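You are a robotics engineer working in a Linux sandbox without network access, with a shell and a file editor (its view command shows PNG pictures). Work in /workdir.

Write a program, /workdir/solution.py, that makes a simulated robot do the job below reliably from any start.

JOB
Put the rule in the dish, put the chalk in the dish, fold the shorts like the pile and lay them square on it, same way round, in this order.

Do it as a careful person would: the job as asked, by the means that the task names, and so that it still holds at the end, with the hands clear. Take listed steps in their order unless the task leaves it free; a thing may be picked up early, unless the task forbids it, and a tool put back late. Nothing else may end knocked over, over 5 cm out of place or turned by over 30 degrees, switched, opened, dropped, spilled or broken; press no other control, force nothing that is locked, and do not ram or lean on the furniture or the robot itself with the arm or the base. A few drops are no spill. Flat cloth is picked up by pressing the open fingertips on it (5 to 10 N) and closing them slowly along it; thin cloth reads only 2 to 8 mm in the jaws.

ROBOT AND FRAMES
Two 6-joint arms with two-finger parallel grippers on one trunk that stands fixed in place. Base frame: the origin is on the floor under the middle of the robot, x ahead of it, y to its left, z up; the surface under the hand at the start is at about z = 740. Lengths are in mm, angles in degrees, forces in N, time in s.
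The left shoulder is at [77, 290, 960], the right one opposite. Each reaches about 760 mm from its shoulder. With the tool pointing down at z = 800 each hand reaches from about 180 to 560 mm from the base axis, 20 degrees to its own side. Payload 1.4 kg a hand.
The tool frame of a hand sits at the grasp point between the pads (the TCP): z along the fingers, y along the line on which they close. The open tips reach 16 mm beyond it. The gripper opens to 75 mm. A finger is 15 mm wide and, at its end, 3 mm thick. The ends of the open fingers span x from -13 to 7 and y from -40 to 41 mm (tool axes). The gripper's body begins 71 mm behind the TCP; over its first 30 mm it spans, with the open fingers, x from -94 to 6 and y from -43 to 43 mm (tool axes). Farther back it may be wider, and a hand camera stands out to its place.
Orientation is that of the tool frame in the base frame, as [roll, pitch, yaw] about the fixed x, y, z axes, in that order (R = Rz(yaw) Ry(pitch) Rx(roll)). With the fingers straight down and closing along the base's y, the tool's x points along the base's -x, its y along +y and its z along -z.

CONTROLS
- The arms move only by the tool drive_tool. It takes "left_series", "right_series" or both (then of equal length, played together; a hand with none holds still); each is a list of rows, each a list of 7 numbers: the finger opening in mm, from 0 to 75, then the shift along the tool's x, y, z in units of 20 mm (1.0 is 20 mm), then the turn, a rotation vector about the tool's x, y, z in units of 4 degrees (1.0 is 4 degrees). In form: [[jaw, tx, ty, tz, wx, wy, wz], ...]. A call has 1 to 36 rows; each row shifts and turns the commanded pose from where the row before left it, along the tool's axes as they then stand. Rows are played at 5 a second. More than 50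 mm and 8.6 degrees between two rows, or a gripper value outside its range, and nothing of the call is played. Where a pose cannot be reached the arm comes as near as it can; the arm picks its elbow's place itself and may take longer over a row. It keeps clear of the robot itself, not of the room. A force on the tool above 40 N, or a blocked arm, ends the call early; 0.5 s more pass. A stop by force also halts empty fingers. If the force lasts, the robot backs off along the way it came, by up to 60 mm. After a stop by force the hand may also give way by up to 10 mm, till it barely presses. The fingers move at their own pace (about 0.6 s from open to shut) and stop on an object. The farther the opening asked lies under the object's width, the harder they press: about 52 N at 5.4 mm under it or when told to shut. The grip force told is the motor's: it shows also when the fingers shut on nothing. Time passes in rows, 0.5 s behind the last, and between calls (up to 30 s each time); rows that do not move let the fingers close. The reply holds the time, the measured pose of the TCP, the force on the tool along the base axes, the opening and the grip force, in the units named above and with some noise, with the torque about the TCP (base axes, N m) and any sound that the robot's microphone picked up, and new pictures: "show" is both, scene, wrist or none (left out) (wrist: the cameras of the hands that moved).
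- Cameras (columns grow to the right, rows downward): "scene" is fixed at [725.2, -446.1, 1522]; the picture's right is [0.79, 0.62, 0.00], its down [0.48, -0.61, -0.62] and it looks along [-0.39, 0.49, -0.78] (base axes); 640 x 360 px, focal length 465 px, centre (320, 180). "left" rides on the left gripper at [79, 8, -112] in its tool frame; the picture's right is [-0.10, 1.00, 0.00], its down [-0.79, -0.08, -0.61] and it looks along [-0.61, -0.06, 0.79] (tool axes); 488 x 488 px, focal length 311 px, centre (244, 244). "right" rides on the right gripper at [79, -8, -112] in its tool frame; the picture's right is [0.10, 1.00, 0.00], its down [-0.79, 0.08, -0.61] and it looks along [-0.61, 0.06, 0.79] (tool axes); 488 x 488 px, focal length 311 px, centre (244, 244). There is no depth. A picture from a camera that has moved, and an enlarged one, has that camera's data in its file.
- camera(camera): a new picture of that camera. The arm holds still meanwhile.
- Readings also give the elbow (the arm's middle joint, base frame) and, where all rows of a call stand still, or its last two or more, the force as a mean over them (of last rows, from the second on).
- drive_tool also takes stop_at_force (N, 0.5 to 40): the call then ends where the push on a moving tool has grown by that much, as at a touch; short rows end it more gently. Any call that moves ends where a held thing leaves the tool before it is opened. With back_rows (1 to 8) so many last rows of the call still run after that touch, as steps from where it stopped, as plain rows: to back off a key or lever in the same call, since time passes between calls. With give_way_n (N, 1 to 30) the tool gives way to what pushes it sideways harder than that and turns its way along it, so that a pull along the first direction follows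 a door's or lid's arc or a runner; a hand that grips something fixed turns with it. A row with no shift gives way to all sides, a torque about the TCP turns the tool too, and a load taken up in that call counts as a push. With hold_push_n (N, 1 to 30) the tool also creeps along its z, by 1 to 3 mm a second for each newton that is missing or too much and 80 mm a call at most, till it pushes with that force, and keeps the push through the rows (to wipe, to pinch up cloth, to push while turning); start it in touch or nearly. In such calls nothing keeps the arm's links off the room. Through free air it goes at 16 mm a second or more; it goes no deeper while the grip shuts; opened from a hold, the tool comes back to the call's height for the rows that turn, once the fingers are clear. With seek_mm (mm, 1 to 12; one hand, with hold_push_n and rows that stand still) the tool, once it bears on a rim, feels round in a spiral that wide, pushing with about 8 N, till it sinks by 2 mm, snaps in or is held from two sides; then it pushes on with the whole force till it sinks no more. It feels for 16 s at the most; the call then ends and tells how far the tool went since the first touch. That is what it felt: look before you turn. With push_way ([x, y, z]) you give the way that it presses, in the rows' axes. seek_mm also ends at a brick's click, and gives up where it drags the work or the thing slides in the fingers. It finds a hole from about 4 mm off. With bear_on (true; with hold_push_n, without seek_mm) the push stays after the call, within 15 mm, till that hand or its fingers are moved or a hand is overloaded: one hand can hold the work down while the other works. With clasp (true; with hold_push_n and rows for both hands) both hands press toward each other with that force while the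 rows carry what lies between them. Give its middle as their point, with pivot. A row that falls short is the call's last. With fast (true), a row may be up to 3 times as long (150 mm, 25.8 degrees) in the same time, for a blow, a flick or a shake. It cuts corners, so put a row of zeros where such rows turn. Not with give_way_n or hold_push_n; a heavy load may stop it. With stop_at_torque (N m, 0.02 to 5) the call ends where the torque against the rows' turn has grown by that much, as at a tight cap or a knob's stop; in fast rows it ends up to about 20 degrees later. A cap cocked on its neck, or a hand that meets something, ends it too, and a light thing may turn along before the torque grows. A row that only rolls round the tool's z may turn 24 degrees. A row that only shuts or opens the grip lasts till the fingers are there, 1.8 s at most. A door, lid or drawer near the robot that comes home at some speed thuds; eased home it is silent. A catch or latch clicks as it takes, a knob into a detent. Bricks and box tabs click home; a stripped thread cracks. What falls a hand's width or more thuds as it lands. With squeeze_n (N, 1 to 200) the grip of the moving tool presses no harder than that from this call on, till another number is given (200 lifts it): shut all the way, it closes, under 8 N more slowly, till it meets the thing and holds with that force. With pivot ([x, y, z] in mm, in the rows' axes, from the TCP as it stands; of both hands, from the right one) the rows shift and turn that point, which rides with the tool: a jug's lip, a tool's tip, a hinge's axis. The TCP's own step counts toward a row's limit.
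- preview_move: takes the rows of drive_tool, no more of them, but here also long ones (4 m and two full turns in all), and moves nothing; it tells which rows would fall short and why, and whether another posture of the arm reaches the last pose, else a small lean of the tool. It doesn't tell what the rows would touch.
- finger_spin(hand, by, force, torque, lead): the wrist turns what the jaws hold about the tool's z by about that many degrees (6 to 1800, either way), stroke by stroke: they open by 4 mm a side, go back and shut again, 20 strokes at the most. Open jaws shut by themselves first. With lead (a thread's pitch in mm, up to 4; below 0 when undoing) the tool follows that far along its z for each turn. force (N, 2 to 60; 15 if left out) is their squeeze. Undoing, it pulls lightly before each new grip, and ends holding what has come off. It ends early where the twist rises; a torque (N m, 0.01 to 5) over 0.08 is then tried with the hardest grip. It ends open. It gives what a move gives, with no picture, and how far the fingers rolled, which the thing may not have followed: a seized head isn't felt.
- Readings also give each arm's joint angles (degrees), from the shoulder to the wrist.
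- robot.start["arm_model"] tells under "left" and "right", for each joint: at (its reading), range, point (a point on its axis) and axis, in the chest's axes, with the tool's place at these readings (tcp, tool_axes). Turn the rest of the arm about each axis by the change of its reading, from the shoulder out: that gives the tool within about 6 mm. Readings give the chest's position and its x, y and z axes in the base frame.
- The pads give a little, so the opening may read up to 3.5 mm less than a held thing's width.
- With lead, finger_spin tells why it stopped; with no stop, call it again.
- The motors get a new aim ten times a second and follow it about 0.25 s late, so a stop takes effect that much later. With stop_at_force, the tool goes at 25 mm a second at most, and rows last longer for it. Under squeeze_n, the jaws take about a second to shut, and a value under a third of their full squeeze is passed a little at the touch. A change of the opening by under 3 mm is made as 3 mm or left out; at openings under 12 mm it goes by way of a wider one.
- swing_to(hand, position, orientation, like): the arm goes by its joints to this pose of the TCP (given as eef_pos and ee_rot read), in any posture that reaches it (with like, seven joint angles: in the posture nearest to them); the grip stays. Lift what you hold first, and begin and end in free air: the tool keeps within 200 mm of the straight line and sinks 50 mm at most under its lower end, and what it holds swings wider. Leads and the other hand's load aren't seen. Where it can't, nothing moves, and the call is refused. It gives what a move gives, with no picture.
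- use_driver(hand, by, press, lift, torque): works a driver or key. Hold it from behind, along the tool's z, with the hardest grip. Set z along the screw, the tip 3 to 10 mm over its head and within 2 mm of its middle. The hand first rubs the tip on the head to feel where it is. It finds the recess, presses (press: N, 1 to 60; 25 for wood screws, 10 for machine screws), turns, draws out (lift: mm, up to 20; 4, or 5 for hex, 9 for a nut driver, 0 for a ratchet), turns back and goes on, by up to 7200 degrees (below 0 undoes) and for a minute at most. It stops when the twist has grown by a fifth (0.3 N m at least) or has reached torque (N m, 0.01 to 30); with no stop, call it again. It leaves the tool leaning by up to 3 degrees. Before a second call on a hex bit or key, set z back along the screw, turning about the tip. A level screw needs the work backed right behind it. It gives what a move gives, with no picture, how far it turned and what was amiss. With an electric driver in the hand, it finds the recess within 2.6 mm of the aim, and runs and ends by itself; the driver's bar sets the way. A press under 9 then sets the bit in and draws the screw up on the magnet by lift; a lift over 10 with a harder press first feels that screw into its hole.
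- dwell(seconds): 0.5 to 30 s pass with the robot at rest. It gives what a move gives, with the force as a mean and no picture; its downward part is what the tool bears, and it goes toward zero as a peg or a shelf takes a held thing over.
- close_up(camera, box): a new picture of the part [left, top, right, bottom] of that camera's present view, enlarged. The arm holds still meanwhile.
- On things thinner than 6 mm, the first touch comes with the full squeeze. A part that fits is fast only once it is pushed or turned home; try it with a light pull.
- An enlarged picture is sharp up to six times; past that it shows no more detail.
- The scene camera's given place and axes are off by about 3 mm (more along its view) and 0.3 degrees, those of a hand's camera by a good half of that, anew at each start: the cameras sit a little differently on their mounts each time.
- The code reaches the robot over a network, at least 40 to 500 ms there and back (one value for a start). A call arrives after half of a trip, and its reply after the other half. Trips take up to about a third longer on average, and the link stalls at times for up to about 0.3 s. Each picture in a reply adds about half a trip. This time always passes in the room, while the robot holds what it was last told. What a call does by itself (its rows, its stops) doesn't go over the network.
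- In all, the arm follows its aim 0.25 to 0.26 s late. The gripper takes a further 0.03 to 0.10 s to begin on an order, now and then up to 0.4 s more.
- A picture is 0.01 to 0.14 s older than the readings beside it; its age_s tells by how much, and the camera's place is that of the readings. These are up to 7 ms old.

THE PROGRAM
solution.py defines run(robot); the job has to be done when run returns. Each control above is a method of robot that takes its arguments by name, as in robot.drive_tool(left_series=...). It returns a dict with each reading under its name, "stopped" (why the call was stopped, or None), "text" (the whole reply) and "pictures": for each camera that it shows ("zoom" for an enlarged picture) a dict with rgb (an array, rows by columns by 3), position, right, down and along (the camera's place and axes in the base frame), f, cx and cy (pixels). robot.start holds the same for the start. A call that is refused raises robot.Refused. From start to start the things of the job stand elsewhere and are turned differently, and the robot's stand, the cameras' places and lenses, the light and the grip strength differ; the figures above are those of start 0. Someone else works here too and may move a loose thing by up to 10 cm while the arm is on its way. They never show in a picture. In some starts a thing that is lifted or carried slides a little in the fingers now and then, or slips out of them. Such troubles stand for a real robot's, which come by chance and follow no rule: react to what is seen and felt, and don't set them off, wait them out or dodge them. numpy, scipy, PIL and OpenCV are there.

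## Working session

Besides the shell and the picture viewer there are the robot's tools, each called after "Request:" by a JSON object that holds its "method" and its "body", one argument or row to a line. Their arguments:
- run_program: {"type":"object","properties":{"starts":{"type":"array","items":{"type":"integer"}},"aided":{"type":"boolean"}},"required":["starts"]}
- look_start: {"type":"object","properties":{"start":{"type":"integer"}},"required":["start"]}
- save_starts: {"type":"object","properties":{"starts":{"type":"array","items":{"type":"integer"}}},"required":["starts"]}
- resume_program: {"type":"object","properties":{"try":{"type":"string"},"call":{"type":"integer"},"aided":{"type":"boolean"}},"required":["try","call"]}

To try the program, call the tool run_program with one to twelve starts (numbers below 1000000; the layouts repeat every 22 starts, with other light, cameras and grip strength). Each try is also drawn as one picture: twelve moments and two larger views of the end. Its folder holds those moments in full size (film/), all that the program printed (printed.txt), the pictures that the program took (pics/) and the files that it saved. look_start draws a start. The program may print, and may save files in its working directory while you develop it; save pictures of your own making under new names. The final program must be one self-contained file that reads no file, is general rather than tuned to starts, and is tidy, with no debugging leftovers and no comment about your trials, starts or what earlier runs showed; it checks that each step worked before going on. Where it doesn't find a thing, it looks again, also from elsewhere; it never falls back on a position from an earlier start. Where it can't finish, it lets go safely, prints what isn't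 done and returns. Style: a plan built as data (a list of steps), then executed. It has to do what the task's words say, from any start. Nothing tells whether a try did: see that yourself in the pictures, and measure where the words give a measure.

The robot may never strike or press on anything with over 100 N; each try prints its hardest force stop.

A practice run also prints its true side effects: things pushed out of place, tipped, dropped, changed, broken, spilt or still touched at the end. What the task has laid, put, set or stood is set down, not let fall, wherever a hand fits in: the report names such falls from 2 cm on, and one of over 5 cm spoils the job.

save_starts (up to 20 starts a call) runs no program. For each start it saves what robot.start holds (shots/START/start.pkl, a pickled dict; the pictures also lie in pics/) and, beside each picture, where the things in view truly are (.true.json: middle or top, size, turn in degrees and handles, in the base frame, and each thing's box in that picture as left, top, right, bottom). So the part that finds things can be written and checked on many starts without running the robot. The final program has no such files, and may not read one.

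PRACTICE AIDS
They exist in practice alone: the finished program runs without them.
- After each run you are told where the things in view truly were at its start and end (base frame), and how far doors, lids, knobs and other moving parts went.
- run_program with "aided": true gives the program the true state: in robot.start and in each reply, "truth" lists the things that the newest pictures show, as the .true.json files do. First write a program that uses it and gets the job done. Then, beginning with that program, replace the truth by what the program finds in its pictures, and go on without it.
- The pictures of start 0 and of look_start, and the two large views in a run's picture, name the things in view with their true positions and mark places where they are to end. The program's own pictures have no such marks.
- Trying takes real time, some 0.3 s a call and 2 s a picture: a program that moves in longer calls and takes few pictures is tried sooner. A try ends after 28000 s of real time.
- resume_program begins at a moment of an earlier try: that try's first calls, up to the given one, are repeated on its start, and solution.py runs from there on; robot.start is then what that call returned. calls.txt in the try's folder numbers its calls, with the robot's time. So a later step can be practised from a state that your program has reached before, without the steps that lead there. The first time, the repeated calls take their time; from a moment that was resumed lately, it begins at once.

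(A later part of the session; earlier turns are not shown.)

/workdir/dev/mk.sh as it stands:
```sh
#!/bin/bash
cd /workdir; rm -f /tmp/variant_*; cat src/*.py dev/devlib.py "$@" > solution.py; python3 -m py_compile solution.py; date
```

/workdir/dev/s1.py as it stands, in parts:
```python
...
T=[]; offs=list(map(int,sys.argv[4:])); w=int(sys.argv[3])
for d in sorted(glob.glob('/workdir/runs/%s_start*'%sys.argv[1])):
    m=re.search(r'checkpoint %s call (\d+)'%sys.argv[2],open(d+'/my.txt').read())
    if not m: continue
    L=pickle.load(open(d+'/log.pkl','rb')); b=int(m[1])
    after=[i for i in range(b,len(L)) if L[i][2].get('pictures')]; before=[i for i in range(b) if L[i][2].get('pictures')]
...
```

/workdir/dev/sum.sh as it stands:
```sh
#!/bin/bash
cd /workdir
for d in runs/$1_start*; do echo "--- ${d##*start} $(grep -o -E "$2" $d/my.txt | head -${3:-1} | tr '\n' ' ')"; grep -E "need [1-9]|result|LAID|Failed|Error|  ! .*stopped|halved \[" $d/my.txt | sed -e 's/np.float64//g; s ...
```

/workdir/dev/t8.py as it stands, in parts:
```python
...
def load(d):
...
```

View /workdir/view/s.png

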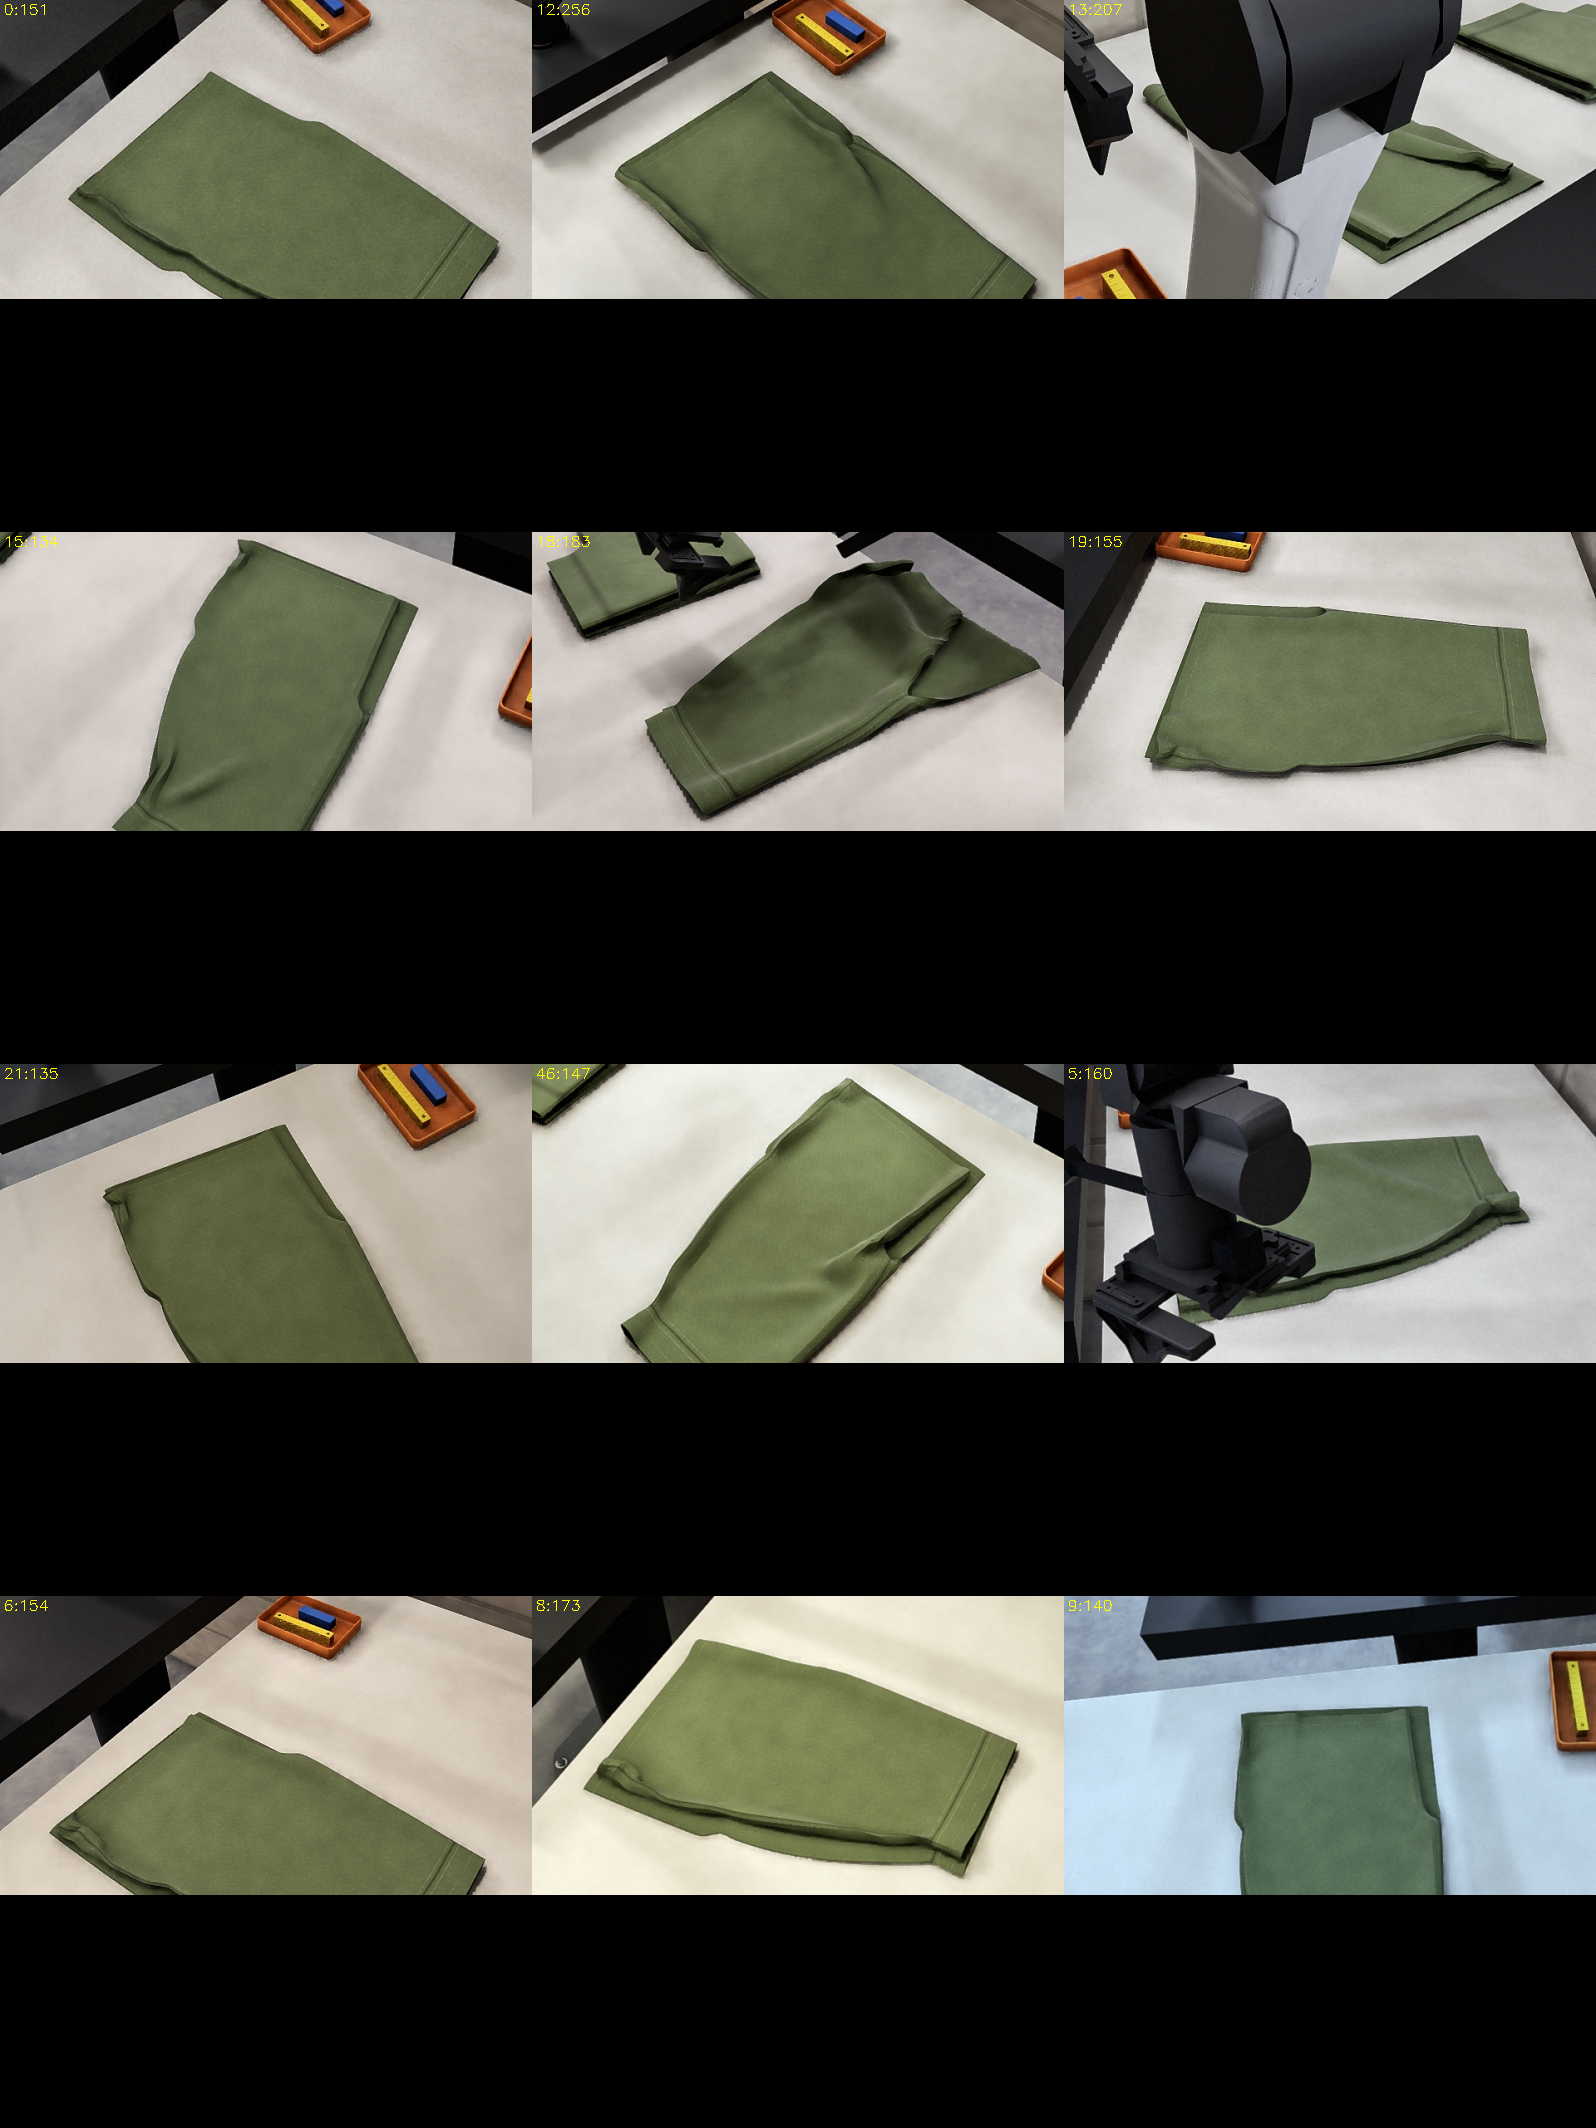

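```bash
cd /workdir; sed -i 's/^def setup(v):.*/def setup(v): pass/' dev/e22.py; dev/mk.sh dev/e22.py
```

```text
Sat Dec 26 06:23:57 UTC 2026
```

Request:
{"method": "run_program", "body": {
  "starts": [18,13,9,8,6,46,1,3,4,7,10,11],
  "aided": true
}}

```text
start 18: the program ran to its end; ended at 463 s after 253 calls; force stops 0; side effects: none; picture: runs/041_start18/film.png
truly, at the start (base frame, mm): rule middle [530.0, 338.0, 751.0], turned 17.0 degrees; crew dish top [345.0, 335.0, 744.0], turned -91.0 degrees; chalk middle [656.0, 228.0, 751.0], turned -162.0 degrees; work shorts middle [518.0, -110.0, 743.0], its own corners (two of the hem, then the upper outer ends) [[309.0, 227.0, 746.0], [253.0, -405.0, 746.0], [741.0, -328.0, 747.0], [775.0, 63.0, 751.0]], the middle of its top edge [759.0, -131.0, 742.0], 100% lying open; dish middle [345.0, 335.0, 754.0], turned -91.0 degrees
truly, at the end (base frame, mm): rule middle [345.0, 311.0, 755.0], turned -5.0 degrees; crew dish top [345.0, 335.0, 744.0], turned -91.0 degrees; chalk middle [344.0, 361.0, 755.0], turned -180.0 degrees; work shorts middle [477.0, -563.0, 784.0], its own corners (two of the hem, then the upper outer ends) [[468.0, -572.0, 783.0], [549.0, -728.0, 773.0], [630.0, -634.0, 773.0], [617.0, -638.0, 790.0]], the middle of its top edge [642.0, -448.0, 791.0], 30% lying open; dish middle [345.0, 335.0, 754.0], turned -91.0 degrees; folded shorts middle [489.0, -597.0, 764.0], turned -97.0 degrees; folded shorts middle [472.0, -589.0, 748.0], turned -100.0 degrees

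start 13: the program ran to its end; ended at 427 s after 248 calls; force stops 0; side effects: none; picture: runs/041_start13/film.png
truly, at the start (base frame, mm): rule middle [511.0, 176.0, 751.0], turned -79.0 degrees; crew dish top [379.0, 224.0, 744.0], turned -97.0 degrees; chalk middle [648.0, 224.0, 751.0], turned 158.0 degrees; work shorts middle [518.0, -210.0, 743.0], its own corners (two of the hem, then the upper outer ends) [[309.0, 127.0, 746.0], [253.0, -505.0, 746.0], [741.0, -429.0, 747.0], [775.0, -37.0, 751.0]], the middle of its top edge [759.0, -231.0, 742.0], 100% lying open; dish middle [379.0, 224.0, 754.0], turned -97.0 degrees
truly, at the end (base frame, mm): rule middle [373.0, 200.0, 755.0], turned -8.0 degrees; crew dish top [379.0, 224.0, 744.0], turned -97.0 degrees; chalk middle [382.0, 246.0, 755.0], turned 173.0 degrees; work shorts middle [451.0, -714.0, 782.0], its own corners (two of the hem, then the upper outer ends) [[506.0, -859.0, 773.0], [519.0, -895.0, 771.0], [616.0, -776.0, 775.0], [602.0, -758.0, 791.0]], the middle of its top edge [606.0, -577.0, 779.0], 32% lying open; dish middle [379.0, 224.0, 754.0], turned -97.0 degrees; folded shorts middle [472.0, -729.0, 764.0], turned -91.0 degrees; folded shorts middle [452.0, -730.0, 748.0], turned -93.0 degrees

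start 9: the program ran to its end; ended at 373 s after 238 calls; force stops 0; side effects: none; picture: runs/041_start9/film.png
truly, at the start (base frame, mm): rule middle [462.0, 168.0, 751.0], turned -143.0 degrees; crew dish top [298.0, 225.0, 744.0], turned -97.0 degrees; chalk middle [536.0, 282.0, 751.0], turned 98.0 degrees; work shorts middle [468.0, -210.0, 743.0], its own corners (two of the hem, then the upper outer ends) [[259.0, 127.0, 746.0], [203.0, -505.0, 746.0], [691.0, -429.0, 747.0], [725.0, -37.0, 751.0]], the middle of its top edge [709.0, -231.0, 742.0], 100% lying open; dish middle [298.0, 225.0, 754.0], turned -97.0 degrees
truly, at the end (base frame, mm): rule middle [295.0, 202.0, 755.0], turned 174.0 degrees; crew dish top [298.0, 225.0, 744.0], turned -97.0 degrees; chalk middle [301.0, 249.0, 755.0], turned 173.0 degrees; work shorts middle [475.0, -722.0, 781.0], its own corners (two of the hem, then the upper outer ends) [[545.0, -874.0, 774.0], [577.0, -866.0, 775.0], [644.0, -752.0, 773.0], [640.0, -762.0, 791.0]], the middle of its top edge [615.0, -571.0, 790.0], 32% lying open; dish middle [298.0, 225.0, 754.0], turned -97.0 degrees; folded shorts middle [497.0, -740.0, 764.0], turned -84.0 degrees; folded shorts middle [479.0, -740.0, 748.0], turned -86.0 degrees

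start 8: the program ran to its end; ended at 405 s after 247 calls; force stops 0; side effects: none; picture: runs/041_start8/film.png
truly, at the start (base frame, mm): rule middle [501.0, 187.0, 751.0], turned -96.0 degrees; crew dish top [354.0, 227.0, 744.0], turned -69.0 degrees; chalk middle [657.0, 239.0, 751.0], turned 46.0 degrees; work shorts middle [518.0, -210.0, 743.0], its own corners (two of the hem, then the upper outer ends) [[309.0, 127.0, 746.0], [253.0, -505.0, 746.0], [741.0, -429.0, 747.0], [775.0, -37.0, 751.0]], the middle of its top edge [759.0, -231.0, 742.0], 100% lying open; dish middle [354.0, 227.0, 754.0], turned -69.0 degrees
truly, at the end (base frame, mm): rule middle [363.0, 209.0, 755.0], turned 22.0 degrees; crew dish top [354.0, 227.0, 744.0], turned -69.0 degrees; chalk middle [348.0, 251.0, 755.0], turned 21.0 degrees; work shorts middle [432.0, -728.0, 781.0], its own corners (two of the hem, then the upper outer ends) [[495.0, -866.0, 773.0], [506.0, -912.0, 771.0], [598.0, -785.0, 777.0], [582.0, -764.0, 797.0]], the middle of its top edge [582.0, -587.0, 779.0], 33% lying open; dish middle [354.0, 227.0, 754.0], turned -69.0 degrees; folded shorts middle [456.0, -749.0, 764.0], turned -89.0 degrees; folded shorts middle [437.0, -752.0, 748.0], turned -91.0 degrees

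start 6: the program ran to its end; ended at 429 s after 254 calls; force stops 0; side effects: none; picture: runs/041_start6/film.png
truly, at the start (base frame, mm): rule middle [520.0, 220.0, 751.0], turned -138.0 degrees; crew dish top [286.0, 237.0, 744.0], turned -90.0 degrees; chalk middle [699.0, 60.0, 751.0], turned -175.0 degrees; work shorts middle [468.0, -210.0, 743.0], its own corners (two of the hem, then the upper outer ends) [[259.0, 127.0, 746.0], [203.0, -505.0, 746.0], [691.0, -428.0, 747.0], [725.0, -37.0, 751.0]], the middle of its top edge [709.0, -231.0, 742.0], 100% lying open; dish middle [286.0, 237.0, 754.0], turned -90.0 degrees
truly, at the end (base frame, mm): rule middle [286.0, 216.0, 755.0], turned -179.0 degrees; crew dish top [286.0, 237.0, 744.0], turned -90.0 degrees; chalk middle [290.0, 261.0, 755.0], turned 180.0 degrees; work shorts middle [424.0, -701.0, 781.0], its own corners (two of the hem, then the upper outer ends) [[476.0, -853.0, 773.0], [493.0, -875.0, 775.0], [584.0, -760.0, 776.0], [571.0, -758.0, 796.0]], the middle of its top edge [582.0, -567.0, 786.0], 31% lying open; dish middle [286.0, 237.0, 754.0], turned -90.0 degrees; folded shorts middle [446.0, -730.0, 764.0], turned -95.0 degrees; folded shorts middle [427.0, -723.0, 748.0], turned -98.0 degrees

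start 46: the program ran to its end; ended at 430 s after 234 calls; force stops 0; side effects: none; picture: runs/041_start46/film.png
truly, at the start (base frame, mm): rule middle [495.0, 193.0, 751.0], turned -60.0 degrees; crew dish top [293.0, 205.0, 744.0], turned -95.0 degrees; chalk middle [626.0, 181.0, 751.0], turned 99.0 degrees; work shorts middle [468.0, -260.0, 743.0], its own corners (two of the hem, then the upper outer ends) [[259.0, 77.0, 746.0], [203.0, -555.0, 746.0], [691.0, -479.0, 747.0], [725.0, -87.0, 751.0]], the middle of its top edge [709.0, -281.0, 742.0], 100% lying open; dish middle [293.0, 205.0, 754.0], turned -95.0 degrees
truly, at the end (base frame, mm): rule middle [291.0, 183.0, 755.0], turned -4.0 degrees; crew dish top [293.0, 205.0, 744.0], turned -95.0 degrees; chalk middle [294.0, 227.0, 755.0], turned -4.0 degrees; work shorts middle [454.0, -734.0, 782.0], its own corners (two of the hem, then the upper outer ends) [[537.0, -871.0, 773.0], [546.0, -896.0, 774.0], [621.0, -768.0, 775.0], [609.0, -773.0, 798.0]], the middle of its top edge [593.0, -582.0, 789.0], 31% lying open; dish middle [293.0, 205.0, 754.0], turned -95.0 degrees; folded shorts middle [474.0, -754.0, 764.0], turned -83.0 degrees; folded shorts middle [456.0, -753.0, 748.0], turned -86.0 degrees

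start 1: the program ran to its end; ended at 415 s after 249 calls; force stops 0; side effects: none; picture: runs/041_start1/film.png
truly, at the start (base frame, mm): rule middle [445.0, 168.0, 751.0], turned -75.0 degrees; crew dish top [302.0, 200.0, 744.0], turned -68.0 degrees; chalk middle [596.0, 211.0, 751.0], turned 155.0 degrees; work shorts middle [468.0, -260.0, 743.0], its own corners (two of the hem, then the upper outer ends) [[259.0, 77.0, 746.0], [203.0, -555.0, 746.0], [691.0, -479.0, 747.0], [725.0, -87.0, 751.0]], the middle of its top edge [709.0, -281.0, 742.0], 100% lying open; dish middle [302.0, 200.0, 754.0], turned -68.0 degrees
truly, at the end (base frame, mm): rule middle [311.0, 179.0, 755.0], turned 24.0 degrees; crew dish top [302.0, 200.0, 744.0], turned -68.0 degrees; chalk middle [293.0, 223.0, 755.0], turned -158.0 degrees; work shorts middle [432.0, -724.0, 782.0], its own corners (two of the hem, then the upper outer ends) [[474.0, -895.0, 774.0], [490.0, -900.0, 788.0], [595.0, -778.0, 775.0], [583.0, -780.0, 797.0]], the middle of its top edge [592.0, -589.0, 789.0], 32% lying open; dish middle [302.0, 200.0, 754.0], turned -68.0 degrees; folded shorts middle [454.0, -746.0, 764.0], turned -94.0 degrees; folded shorts middle [433.0, -741.0, 748.0], turned -96.0 degrees

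start 3: the program ran to its end; ended at 443 s after 249 calls; force stops 0; side effects: none; picture: runs/041_start3/film.png
truly, at the start (base frame, mm): rule middle [464.0, 37.0, 751.0], turned 145.0 degrees; crew dish top [281.0, 158.0, 744.0], turned -112.0 degrees; chalk middle [546.0, 201.0, 751.0], turned -170.0 degrees; work shorts middle [418.0, -310.0, 743.0], its own corners (two of the hem, then the upper outer ends) [[209.0, 27.0, 746.0], [153.0, -605.0, 746.0], [641.0, -529.0, 747.0], [675.0, -137.0, 751.0]], the middle of its top edge [659.0, -331.0, 742.0], 100% lying open; dish middle [281.0, 158.0, 754.0], turned -112.0 degrees
truly, at the end (base frame, mm): rule middle [275.0, 136.0, 755.0], turned 157.0 degrees; crew dish top [281.0, 158.0, 744.0], turned -112.0 degrees; chalk middle [292.0, 184.0, 755.0], turned 156.0 degrees; work shorts middle [396.0, -797.0, 782.0], its own corners (two of the hem, then the upper outer ends) [[468.0, -941.0, 773.0], [485.0, -962.0, 776.0], [555.0, -845.0, 775.0], [545.0, -853.0, 796.0]], the middle of its top edge [544.0, -660.0, 789.0], 30% lying open; folded shorts middle [414.0, -811.0, 764.0], turned -84.0 degrees; dish middle [281.0, 158.0, 754.0], turned -112.0 degrees; folded shorts middle [395.0, -811.0, 748.0], turned -87.0 degrees

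start 4: the program ran to its end; ended at 460 s after 255 calls; force stops 0; side effects: none; picture: runs/041_start4/film.png
truly, at the start (base frame, mm): rule middle [508.0, 259.0, 751.0], turned -159.0 degrees; crew dish top [315.0, 178.0, 744.0], turned -119.0 degrees; chalk middle [603.0, 122.0, 751.0], turned -26.0 degrees; work shorts middle [468.0, -260.0, 743.0], its own corners (two of the hem, then the upper outer ends) [[259.0, 77.0, 746.0], [203.0, -555.0, 746.0], [691.0, -479.0, 747.0], [725.0, -87.0, 751.0]], the middle of its top edge [709.0, -281.0, 742.0], 100% lying open; dish middle [315.0, 178.0, 754.0], turned -119.0 degrees
truly, at the end (base frame, mm): rule middle [304.0, 157.0, 755.0], turned 152.0 degrees; crew dish top [315.0, 178.0, 744.0], turned -119.0 degrees; chalk middle [327.0, 197.0, 755.0], turned -29.0 degrees; work shorts middle [408.0, -763.0, 781.0], its own corners (two of the hem, then the upper outer ends) [[449.0, -904.0, 773.0], [463.0, -934.0, 774.0], [574.0, -815.0, 773.0], [556.0, -837.0, 791.0]], the middle of its top edge [571.0, -645.0, 797.0], 31% lying open; dish middle [315.0, 178.0, 754.0], turned -119.0 degrees; folded shorts middle [429.0, -789.0, 764.0], turned -95.0 degrees; folded shorts middle [410.0, -782.0, 748.0], turned -98.0 degrees

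start 7: the program ran to its end; ended at 470 s after 270 calls; force stops 0; side effects: none; picture: runs/041_start7/film.png
truly, at the start (base frame, mm): rule middle [422.0, 62.0, 751.0], turned -83.0 degrees; crew dish top [242.0, 111.0, 744.0], turned -93.0 degrees; chalk middle [566.0, 84.0, 751.0], turned 22.0 degrees; work shorts middle [418.0, -310.0, 743.0], its own corners (two of the hem, then the upper outer ends) [[209.0, 27.0, 746.0], [153.0, -605.0, 746.0], [641.0, -529.0, 747.0], [675.0, -137.0, 751.0]], the middle of its top edge [659.0, -331.0, 742.0], 100% lying open; dish middle [242.0, 111.0, 754.0], turned -93.0 degrees
truly, at the end (base frame, mm): rule middle [252.0, 94.0, 755.0], turned -4.0 degrees; crew dish top [242.0, 111.0, 744.0], turned -93.0 degrees; chalk middle [275.0, 138.0, 755.0], turned -2.0 degrees; work shorts middle [437.0, -786.0, 781.0], its own corners (two of the hem, then the upper outer ends) [[512.0, -924.0, 773.0], [540.0, -927.0, 774.0], [604.0, -815.0, 774.0], [591.0, -837.0, 793.0]], the middle of its top edge [578.0, -643.0, 792.0], 32% lying open; folded shorts middle [457.0, -823.0, 764.0], turned -87.0 degrees; folded shorts middle [438.0, -825.0, 748.0], turned -90.0 degrees; dish middle [242.0, 111.0, 754.0], turned -93.0 degrees

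start 10: the program ran to its end; ended at 396 s after 237 calls; force stops 0; side effects: none; picture: runs/041_start10/film.png
truly, at the start (base frame, mm): rule middle [484.0, 188.0, 751.0], turned -86.0 degrees; crew dish top [304.0, 177.0, 744.0], turned -68.0 degrees; chalk middle [659.0, 54.0, 751.0], turned -69.0 degrees; work shorts middle [468.0, -260.0, 743.0], its own corners (two of the hem, then the upper outer ends) [[259.0, 77.0, 746.0], [203.0, -555.0, 746.0], [691.0, -479.0, 747.0], [725.0, -87.0, 751.0]], the middle of its top edge [709.0, -281.0, 742.0], 100% lying open; dish middle [304.0, 177.0, 754.0], turned -68.0 degrees
truly, at the end (base frame, mm): rule middle [313.0, 159.0, 755.0], turned 22.0 degrees; crew dish top [304.0, 177.0, 744.0], turned -68.0 degrees; chalk middle [291.0, 200.0, 755.0], turned 22.0 degrees; work shorts middle [503.0, -767.0, 782.0], its own corners (two of the hem, then the upper outer ends) [[581.0, -914.0, 773.0], [586.0, -934.0, 783.0], [669.0, -790.0, 774.0], [655.0, -816.0, 790.0]], the middle of its top edge [639.0, -621.0, 793.0], 31% lying open; folded shorts middle [522.0, -780.0, 764.0], turned -82.0 degrees; dish middle [304.0, 177.0, 754.0], turned -68.0 degrees; folded shorts middle [504.0, -779.0, 748.0], turned -85.0 degrees

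start 11: the program ran to its end; ended at 466 s after 265 calls; force stops 0; side effects: none; picture: runs/041_start11/film.png
truly, at the start (base frame, mm): rule middle [431.0, 55.0, 751.0], turned -59.0 degrees; crew dish top [268.0, 128.0, 744.0], turned -81.0 degrees; chalk middle [546.0, 155.0, 751.0], turned 177.0 degrees; work shorts middle [418.0, -310.0, 743.0], its own corners (two of the hem, then the upper outer ends) [[209.0, 27.0, 746.0], [153.0, -605.0, 746.0], [641.0, -529.0, 747.0], [675.0, -137.0, 751.0]], the middle of its top edge [659.0, -331.0, 742.0], 100% lying open; dish middle [268.0, 128.0, 754.0], turned -81.0 degrees
truly, at the end (base frame, mm): rule middle [279.0, 107.0, 755.0], turned 8.0 degrees; crew dish top [268.0, 128.0, 744.0], turned -81.0 degrees; chalk middle [272.0, 156.0, 755.0], turned -172.0 degrees; work shorts middle [360.0, -802.0, 782.0], its own corners (two of the hem, then the upper outer ends) [[444.0, -940.0, 774.0], [463.0, -939.0, 776.0], [530.0, -819.0, 774.0], [520.0, -848.0, 788.0]], the middle of its top edge [495.0, -656.0, 793.0], 31% lying open; folded shorts middle [382.0, -818.0, 764.0], turned -83.0 degrees; folded shorts middle [364.0, -818.0, 748.0], turned -86.0 degrees; dish middle [268.0, 128.0, 754.0], turned -81.0 degrees
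```

```bash
cd /workdir; dev/sum.sh 041 "Grip\(along=np.float64\([0-9.]+\), yaw=[0-9]+" 3; cat > dev/fin.py <<'EOF'
# python3 dev/fin.py run width offset.. : last pictures of all starts
import sys,pickle,glob,numpy as np,cv2
T=[]; w=int(sys.argv[2]); offs=list(map(int,sys.argv[3:]))
for d in sorted(glob.glob('/workdir/runs/%s_start*'%sys.argv[1])):
    L=pickle.load(open(d+'/log.pkl','rb')); P=[i for i in range(len(L)) if L[i][2].get('pictures')]
    for o in offs:
        im=list(L[P[o]][2]['pictures'].values())[0]['rgb']; im=cv2.resize(im,(w,int(w*im.shape[0]/im.shape[1])),interpolation=cv2.INTER_AREA)
        cv2.putText(im,f"{d.split('start')[-1]}:{P[o]}",(3,14),0,.5,(255,255,0),1); T.append(im)
h=max(t.shape[0] for t in T); T=[np.pad(t,((0,h-t.shape[0]),(0,0),(0,0))) for t in T]
cols=max(1600//w//len(offs),1)*len(offs); T+=[np.zeros((h,w,3),np.uint8)]*(-len(T)%cols)
cv2.imwrite('/workdir/view/s.png',np.vstack([np.hstack(T[k:k+cols]) for k in range(0,len(T),cols)])[...,::-1])
EOF
python3 dev/fin.py 041 400 -1
```

```text
--- 1 Grip(along=np.float64(217.41886296059477), yaw=0 
S1 result hem [21.   0.8] waist [-7.9  9.1] z [764. 742. 744. 766.] top 767.0
halved [-186.7 -318.1] [303.1  -3.1] [(-9.8),(-9.5),(-5.2)]
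S2 result F(713.0 -54.0 1.5) corners [[-284,-281],[-101,-315],[0,0],[-271,-1]] own [[-129,-318],[-101,-315],[0,-192],[-6,-186]] top 782.0
LAID corners [[-92,-310],[-12,8],[-283,-9],[-280,-293]] own [[-109,-306],[-92,-310],[4,-181],[-8,-183],[-12,8]] z [774,788,775,797,789] top 800.0 | seen [-16.1   0.8] 2.5 pile est [ 0.8 -0. ] 0.2 277
--- 10 Grip(along=np.float64(215.28605915540356), yaw=0 
S1 result hem [13.  5.] waist [-9.  1.] z [767. 742. 744. 770.] top 770.0
halved [-187.4 -314.9] [298.1  -5.5] [(-12.3),(-9.2),(-6.0)]
S2 result F(706.0 -58.0 1.6) corners [[-285,-253],[-101,-303],[1,6],[-271,3]] own [[-112,-302],[-101,-303],[0,-179],[-13,-191]] top 783.0
LAID corners [[-290,-275],[-97,-320],[-2,-8],[-273,-20]] own [[-99,-299],[-97,-320],[5,-189],[-12,-213],[-1,-17]] z [773,783,774,790,793] top 806.0 | seen [ -8.9 -12.1] 0.2 pile est [ 1.1 -2.2] -0.5 275
--- 11 Grip(along=np.float64(217.06705517104348), yaw=0 
S1 result hem [17.  -2.8] waist [-12.8 -15.2] z [760. 742. 744. 762.] top 766.0
halved [-187.7 -318.7] [298.7 -13.4] [(-15.2),(-13.4),(-14.7)]
S2 result F(726.0 -53.0 2.0) corners [[-289,-257],[-93,-278],[1,9],[-274,9]] own [[-115,-285],[-93,-278],[0,-171],[-12,-194]] top 783.0
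LAID corners [[-278,-289],[-73,-288],[-7,-1],[-287,-29]] own [[-92,-287],[-73,-288],[8,-178],[-6,-205],[-7,-11]] z [774,776,774,788,793] top 803.0 | seen [-12.   -2.3] 2.3 pile est [-0.4  1.2] 0.1 278
--- 13 Grip(along=np.float64(199.90135041036967), yaw=20 
S1 result hem [20.6 14.1] waist [-14.1  20.6] z [763. 742. 745. 761.] top 769.0
halved [-188.9 -314.5] [299.5   4.3] [(1.6),(3.7),(1.2)]
S2 result F(718.0 -82.0 0.3) corners [[-260,-285],[-106,-315],[0,4],[-262,3]] own [[-131,-299],[-106,-315],[0,-199],[-14,-178]] top 787.0
LAID corners [[-269,-296],[-89,-324],[-8,-2],[-277,-20]] own [[-103,-288],[-89,-324],[6,-203],[-9,-185],[-8,-4]] z [773,771,775,791,779] top 805.0 | seen [-12.7  -0.1] 1.6 pile est [-4.2 -2.9] 0.3 276
--- 18 Grip(along=np.float64(75.83602642563267), yaw=20 Grip(along=np.float64(203.83602642563267), yaw=20 
   need 104 58.6 
S1 result hem [11.4  9.8] waist [-15.4   6. ] z [761. 742. 744. 757.] top 771.0
halved [-185.2 -315.9] [302.4 -12.5] [(-17.0),(-14.2),(-15.2)]
S2 result F(706.0 -95.0 -6.6) corners [[-66,-299],[0,0],[-260,-6],[-264,-272]] own [[-104,-291],[-66,-299],[0,-191],[-7,-188]] top 784.0
LAID corners [[-63,-281],[-4,8],[-271,-5],[-275,-267]] own [[-163,-136],[-63,-281],[5,-178],[-7,-184],[-5,8]] z [783,773,773,790,791] top 806.0 | seen [-13.6   3.8] 1.3 pile est [ 0.7 -0.7] -0.1 275
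--- 3 Grip(along=np.float64(216.9294056647226), yaw=0 
S1 result hem [ 8.9 13.1] waist [-8.   1.9] z [763. 742. 744. 768.] top 768.0
halved [-187.7 -312. ] [298.2  -8.7] [(-16.3),(-13.1),(-10.8)]
S2 result F(719.0 -41.0 0.3) corners [[-279,-267],[-79,-302],[0,0],[-270,2]] own [[-105,-302],[-79,-302],[0,-189],[-8,-191]] top 781.0
LAID corners [[-291,-273],[-84,-316],[5,-21],[-263,-4]] own [[-99,-293],[-84,-316],[-2,-207],[-13,-214],[6,-22]] z [773,776,775,796,789] top 807.0 | seen [ -0.3 -22.3] -4.6 pile est [-1.1 -5.3] -0.8 275
--- 4 Grip(along=np.float64(216.78955958835405), yaw=0 Grip(along=np.float64(216.78955958835405), yaw=0 
S1 result hem [7. 6.] waist [-15.   -1.9] z [760. 742. 744. 772.] top 772.0
halved [-187.4 -319.1] [300.3 -10.3] [(-14.7),(-11.6),(-10.5)]
S2 result F(722.0 -56.0 1.6) corners [[-285,-264],[-106,-290],[1,6],[-269,7]] own [[-133,-271],[-110,-287],[0,-178],[-16,-190]] top 785.0
LAID corners [[-92,-300],[-8,5],[-281,-17],[-290,-276]] own [[-109,-271],[-92,-300],[8,-172],[-8,-195],[-10,-3]] z [773,774,773,791,797] top 805.0 | seen [-16.8   2.9] 3.2 pile est [3.5 1.4] -0.0 278
--- 46 Grip(along=np.float64(217.6574242497722), yaw=0 
S1 result hem [16.8 11.2] waist [-8.1  7.9] z [764. 742. 744. 769.] top 769.0
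halved [-185.9 -314.1] [302.2  -3.2] [(-9.1),(-11.1),(-4.1)]
S2 result F(724.0 -60.0 -1.8) corners [[-91,-308],[0,0],[-272,-3],[-278,-263]] own [[-113,-302],[-91,-308],[0,-192],[-8,-189]] top 781.0
LAID corners [[-275,-274],[-85,-308],[0,-2],[-274,-5]] own [[-91,-282],[-85,-308],[5,-190],[-7,-194],[0,-2]] z [773,774,775,798,789] top 806.0 | seen [-2.4 -7.1] -1.7 pile est [-0.2  0.2] -0.3 275
--- 6 Grip(along=np.float64(217.77292635684944), yaw=10 
S1 result hem [16.5 13.6] waist [-7.5 14.7] z [768. 743. 744. 764.] top 768.0
halved [-187.5 -315.1] [300.1  -2. ] [(-6.5),(-5.1),(-3.2)]
S2 result F(703.0 -69.0 -0.9) corners [[-98,-310],[0,0],[-265,0],[-274,-268]] own [[-121,-304],[-98,-310],[0,-195],[-8,-188]] top 787.0
LAID corners [[-280,-272],[-80,-299],[-18,16],[-285,-8]] own [[-98,-278],[-80,-299],[1,-176],[-12,-175],[-18,16]] z [773,775,776,796,786] top 803.0 | seen [-25.8   9. ] 4.1 pile est [8.  1.5] -0.1 276
--- 7 Grip(along=np.float64(217.61222814855046), yaw=0 Grip(along=np.float64(217.61222814855046), yaw=0 
S1 result hem [7.9 5.1] waist [-7.1  4.9] z [761. 742. 745. 772.] top 772.0
halved [-187.1 -320.3] [301.1  -6.5] [(-14.5),(-9.6),(-6.8)]
S2 result F(718.0 -45.0 1.6) corners [[-277,-271],[-87,-287],[1,2],[-272,-8]] own [[-115,-289],[-87,-287],[0,-184],[-8,-192]] top 781.0
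LAID corners [[-275,-267],[-62,-267],[-8,22],[-280,-6]] own [[-89,-262],[-62,-267],[8,-158],[-6,-179],[-9,15]] z [773,774,774,793,792] top 803.0 | seen [-17.1  16.8] 3.9 pile est [5.6 2.8] 0.2 276
--- 8 Grip(along=np.float64(197.58771626938665), yaw=20 
S1 result hem [ 5.8 29.9] waist [-12.2  28.3] z [762. 742. 746. 764.] top 766.0
halved [-185.9 -311.8] [301.2   7.7] [(6.0),(6.6),(5.7)]
S2 result F(710.0 -78.0 0.6) corners [[-266,-283],[-97,-312],[0,8],[-270,3]] own [[-110,-282],[-97,-312],[0,-197],[-11,-170]] top 780.0
LAID corners [[-277,-290],[-92,-322],[-11,5],[-285,-17]] own [[-102,-276],[-92,-322],[2,-197],[-13,-176],[-10,1]] z [773,771,777,797,779] top 806.0 | seen [-17.3   3.5] 2.2 pile est [-0.7 -2.1] -0.1 277
--- 9 Grip(along=np.float64(212.9295218039499), yaw=0 
S1 result hem [ 24.2 -12.5] waist [-9.9 -3.2] z [756. 742. 744. 767.] top 777.0
halved [-188.5 -327.9] [298.5 -11.2] [(-15.6),(-12.7),(-12.0)]
S2 result F(728.0 -51.0 -0.6) corners [[-286,-270],[-88,-289],[0,3],[-281,-2]] own [[-129,-297],[-88,-289],[0,-185],[-4,-193]] top 786.0
LAID corners [[-275,-291],[-73,-292],[-5,1],[-285,-16]] own [[-105,-297],[-73,-292],[6,-186],[1,-195],[-4,-3]] z [774,775,773,791,790] top 806.0 | seen [-10.9 -13.1] 0.4 pile est [-2.8 -4.4] -0.1 277
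```

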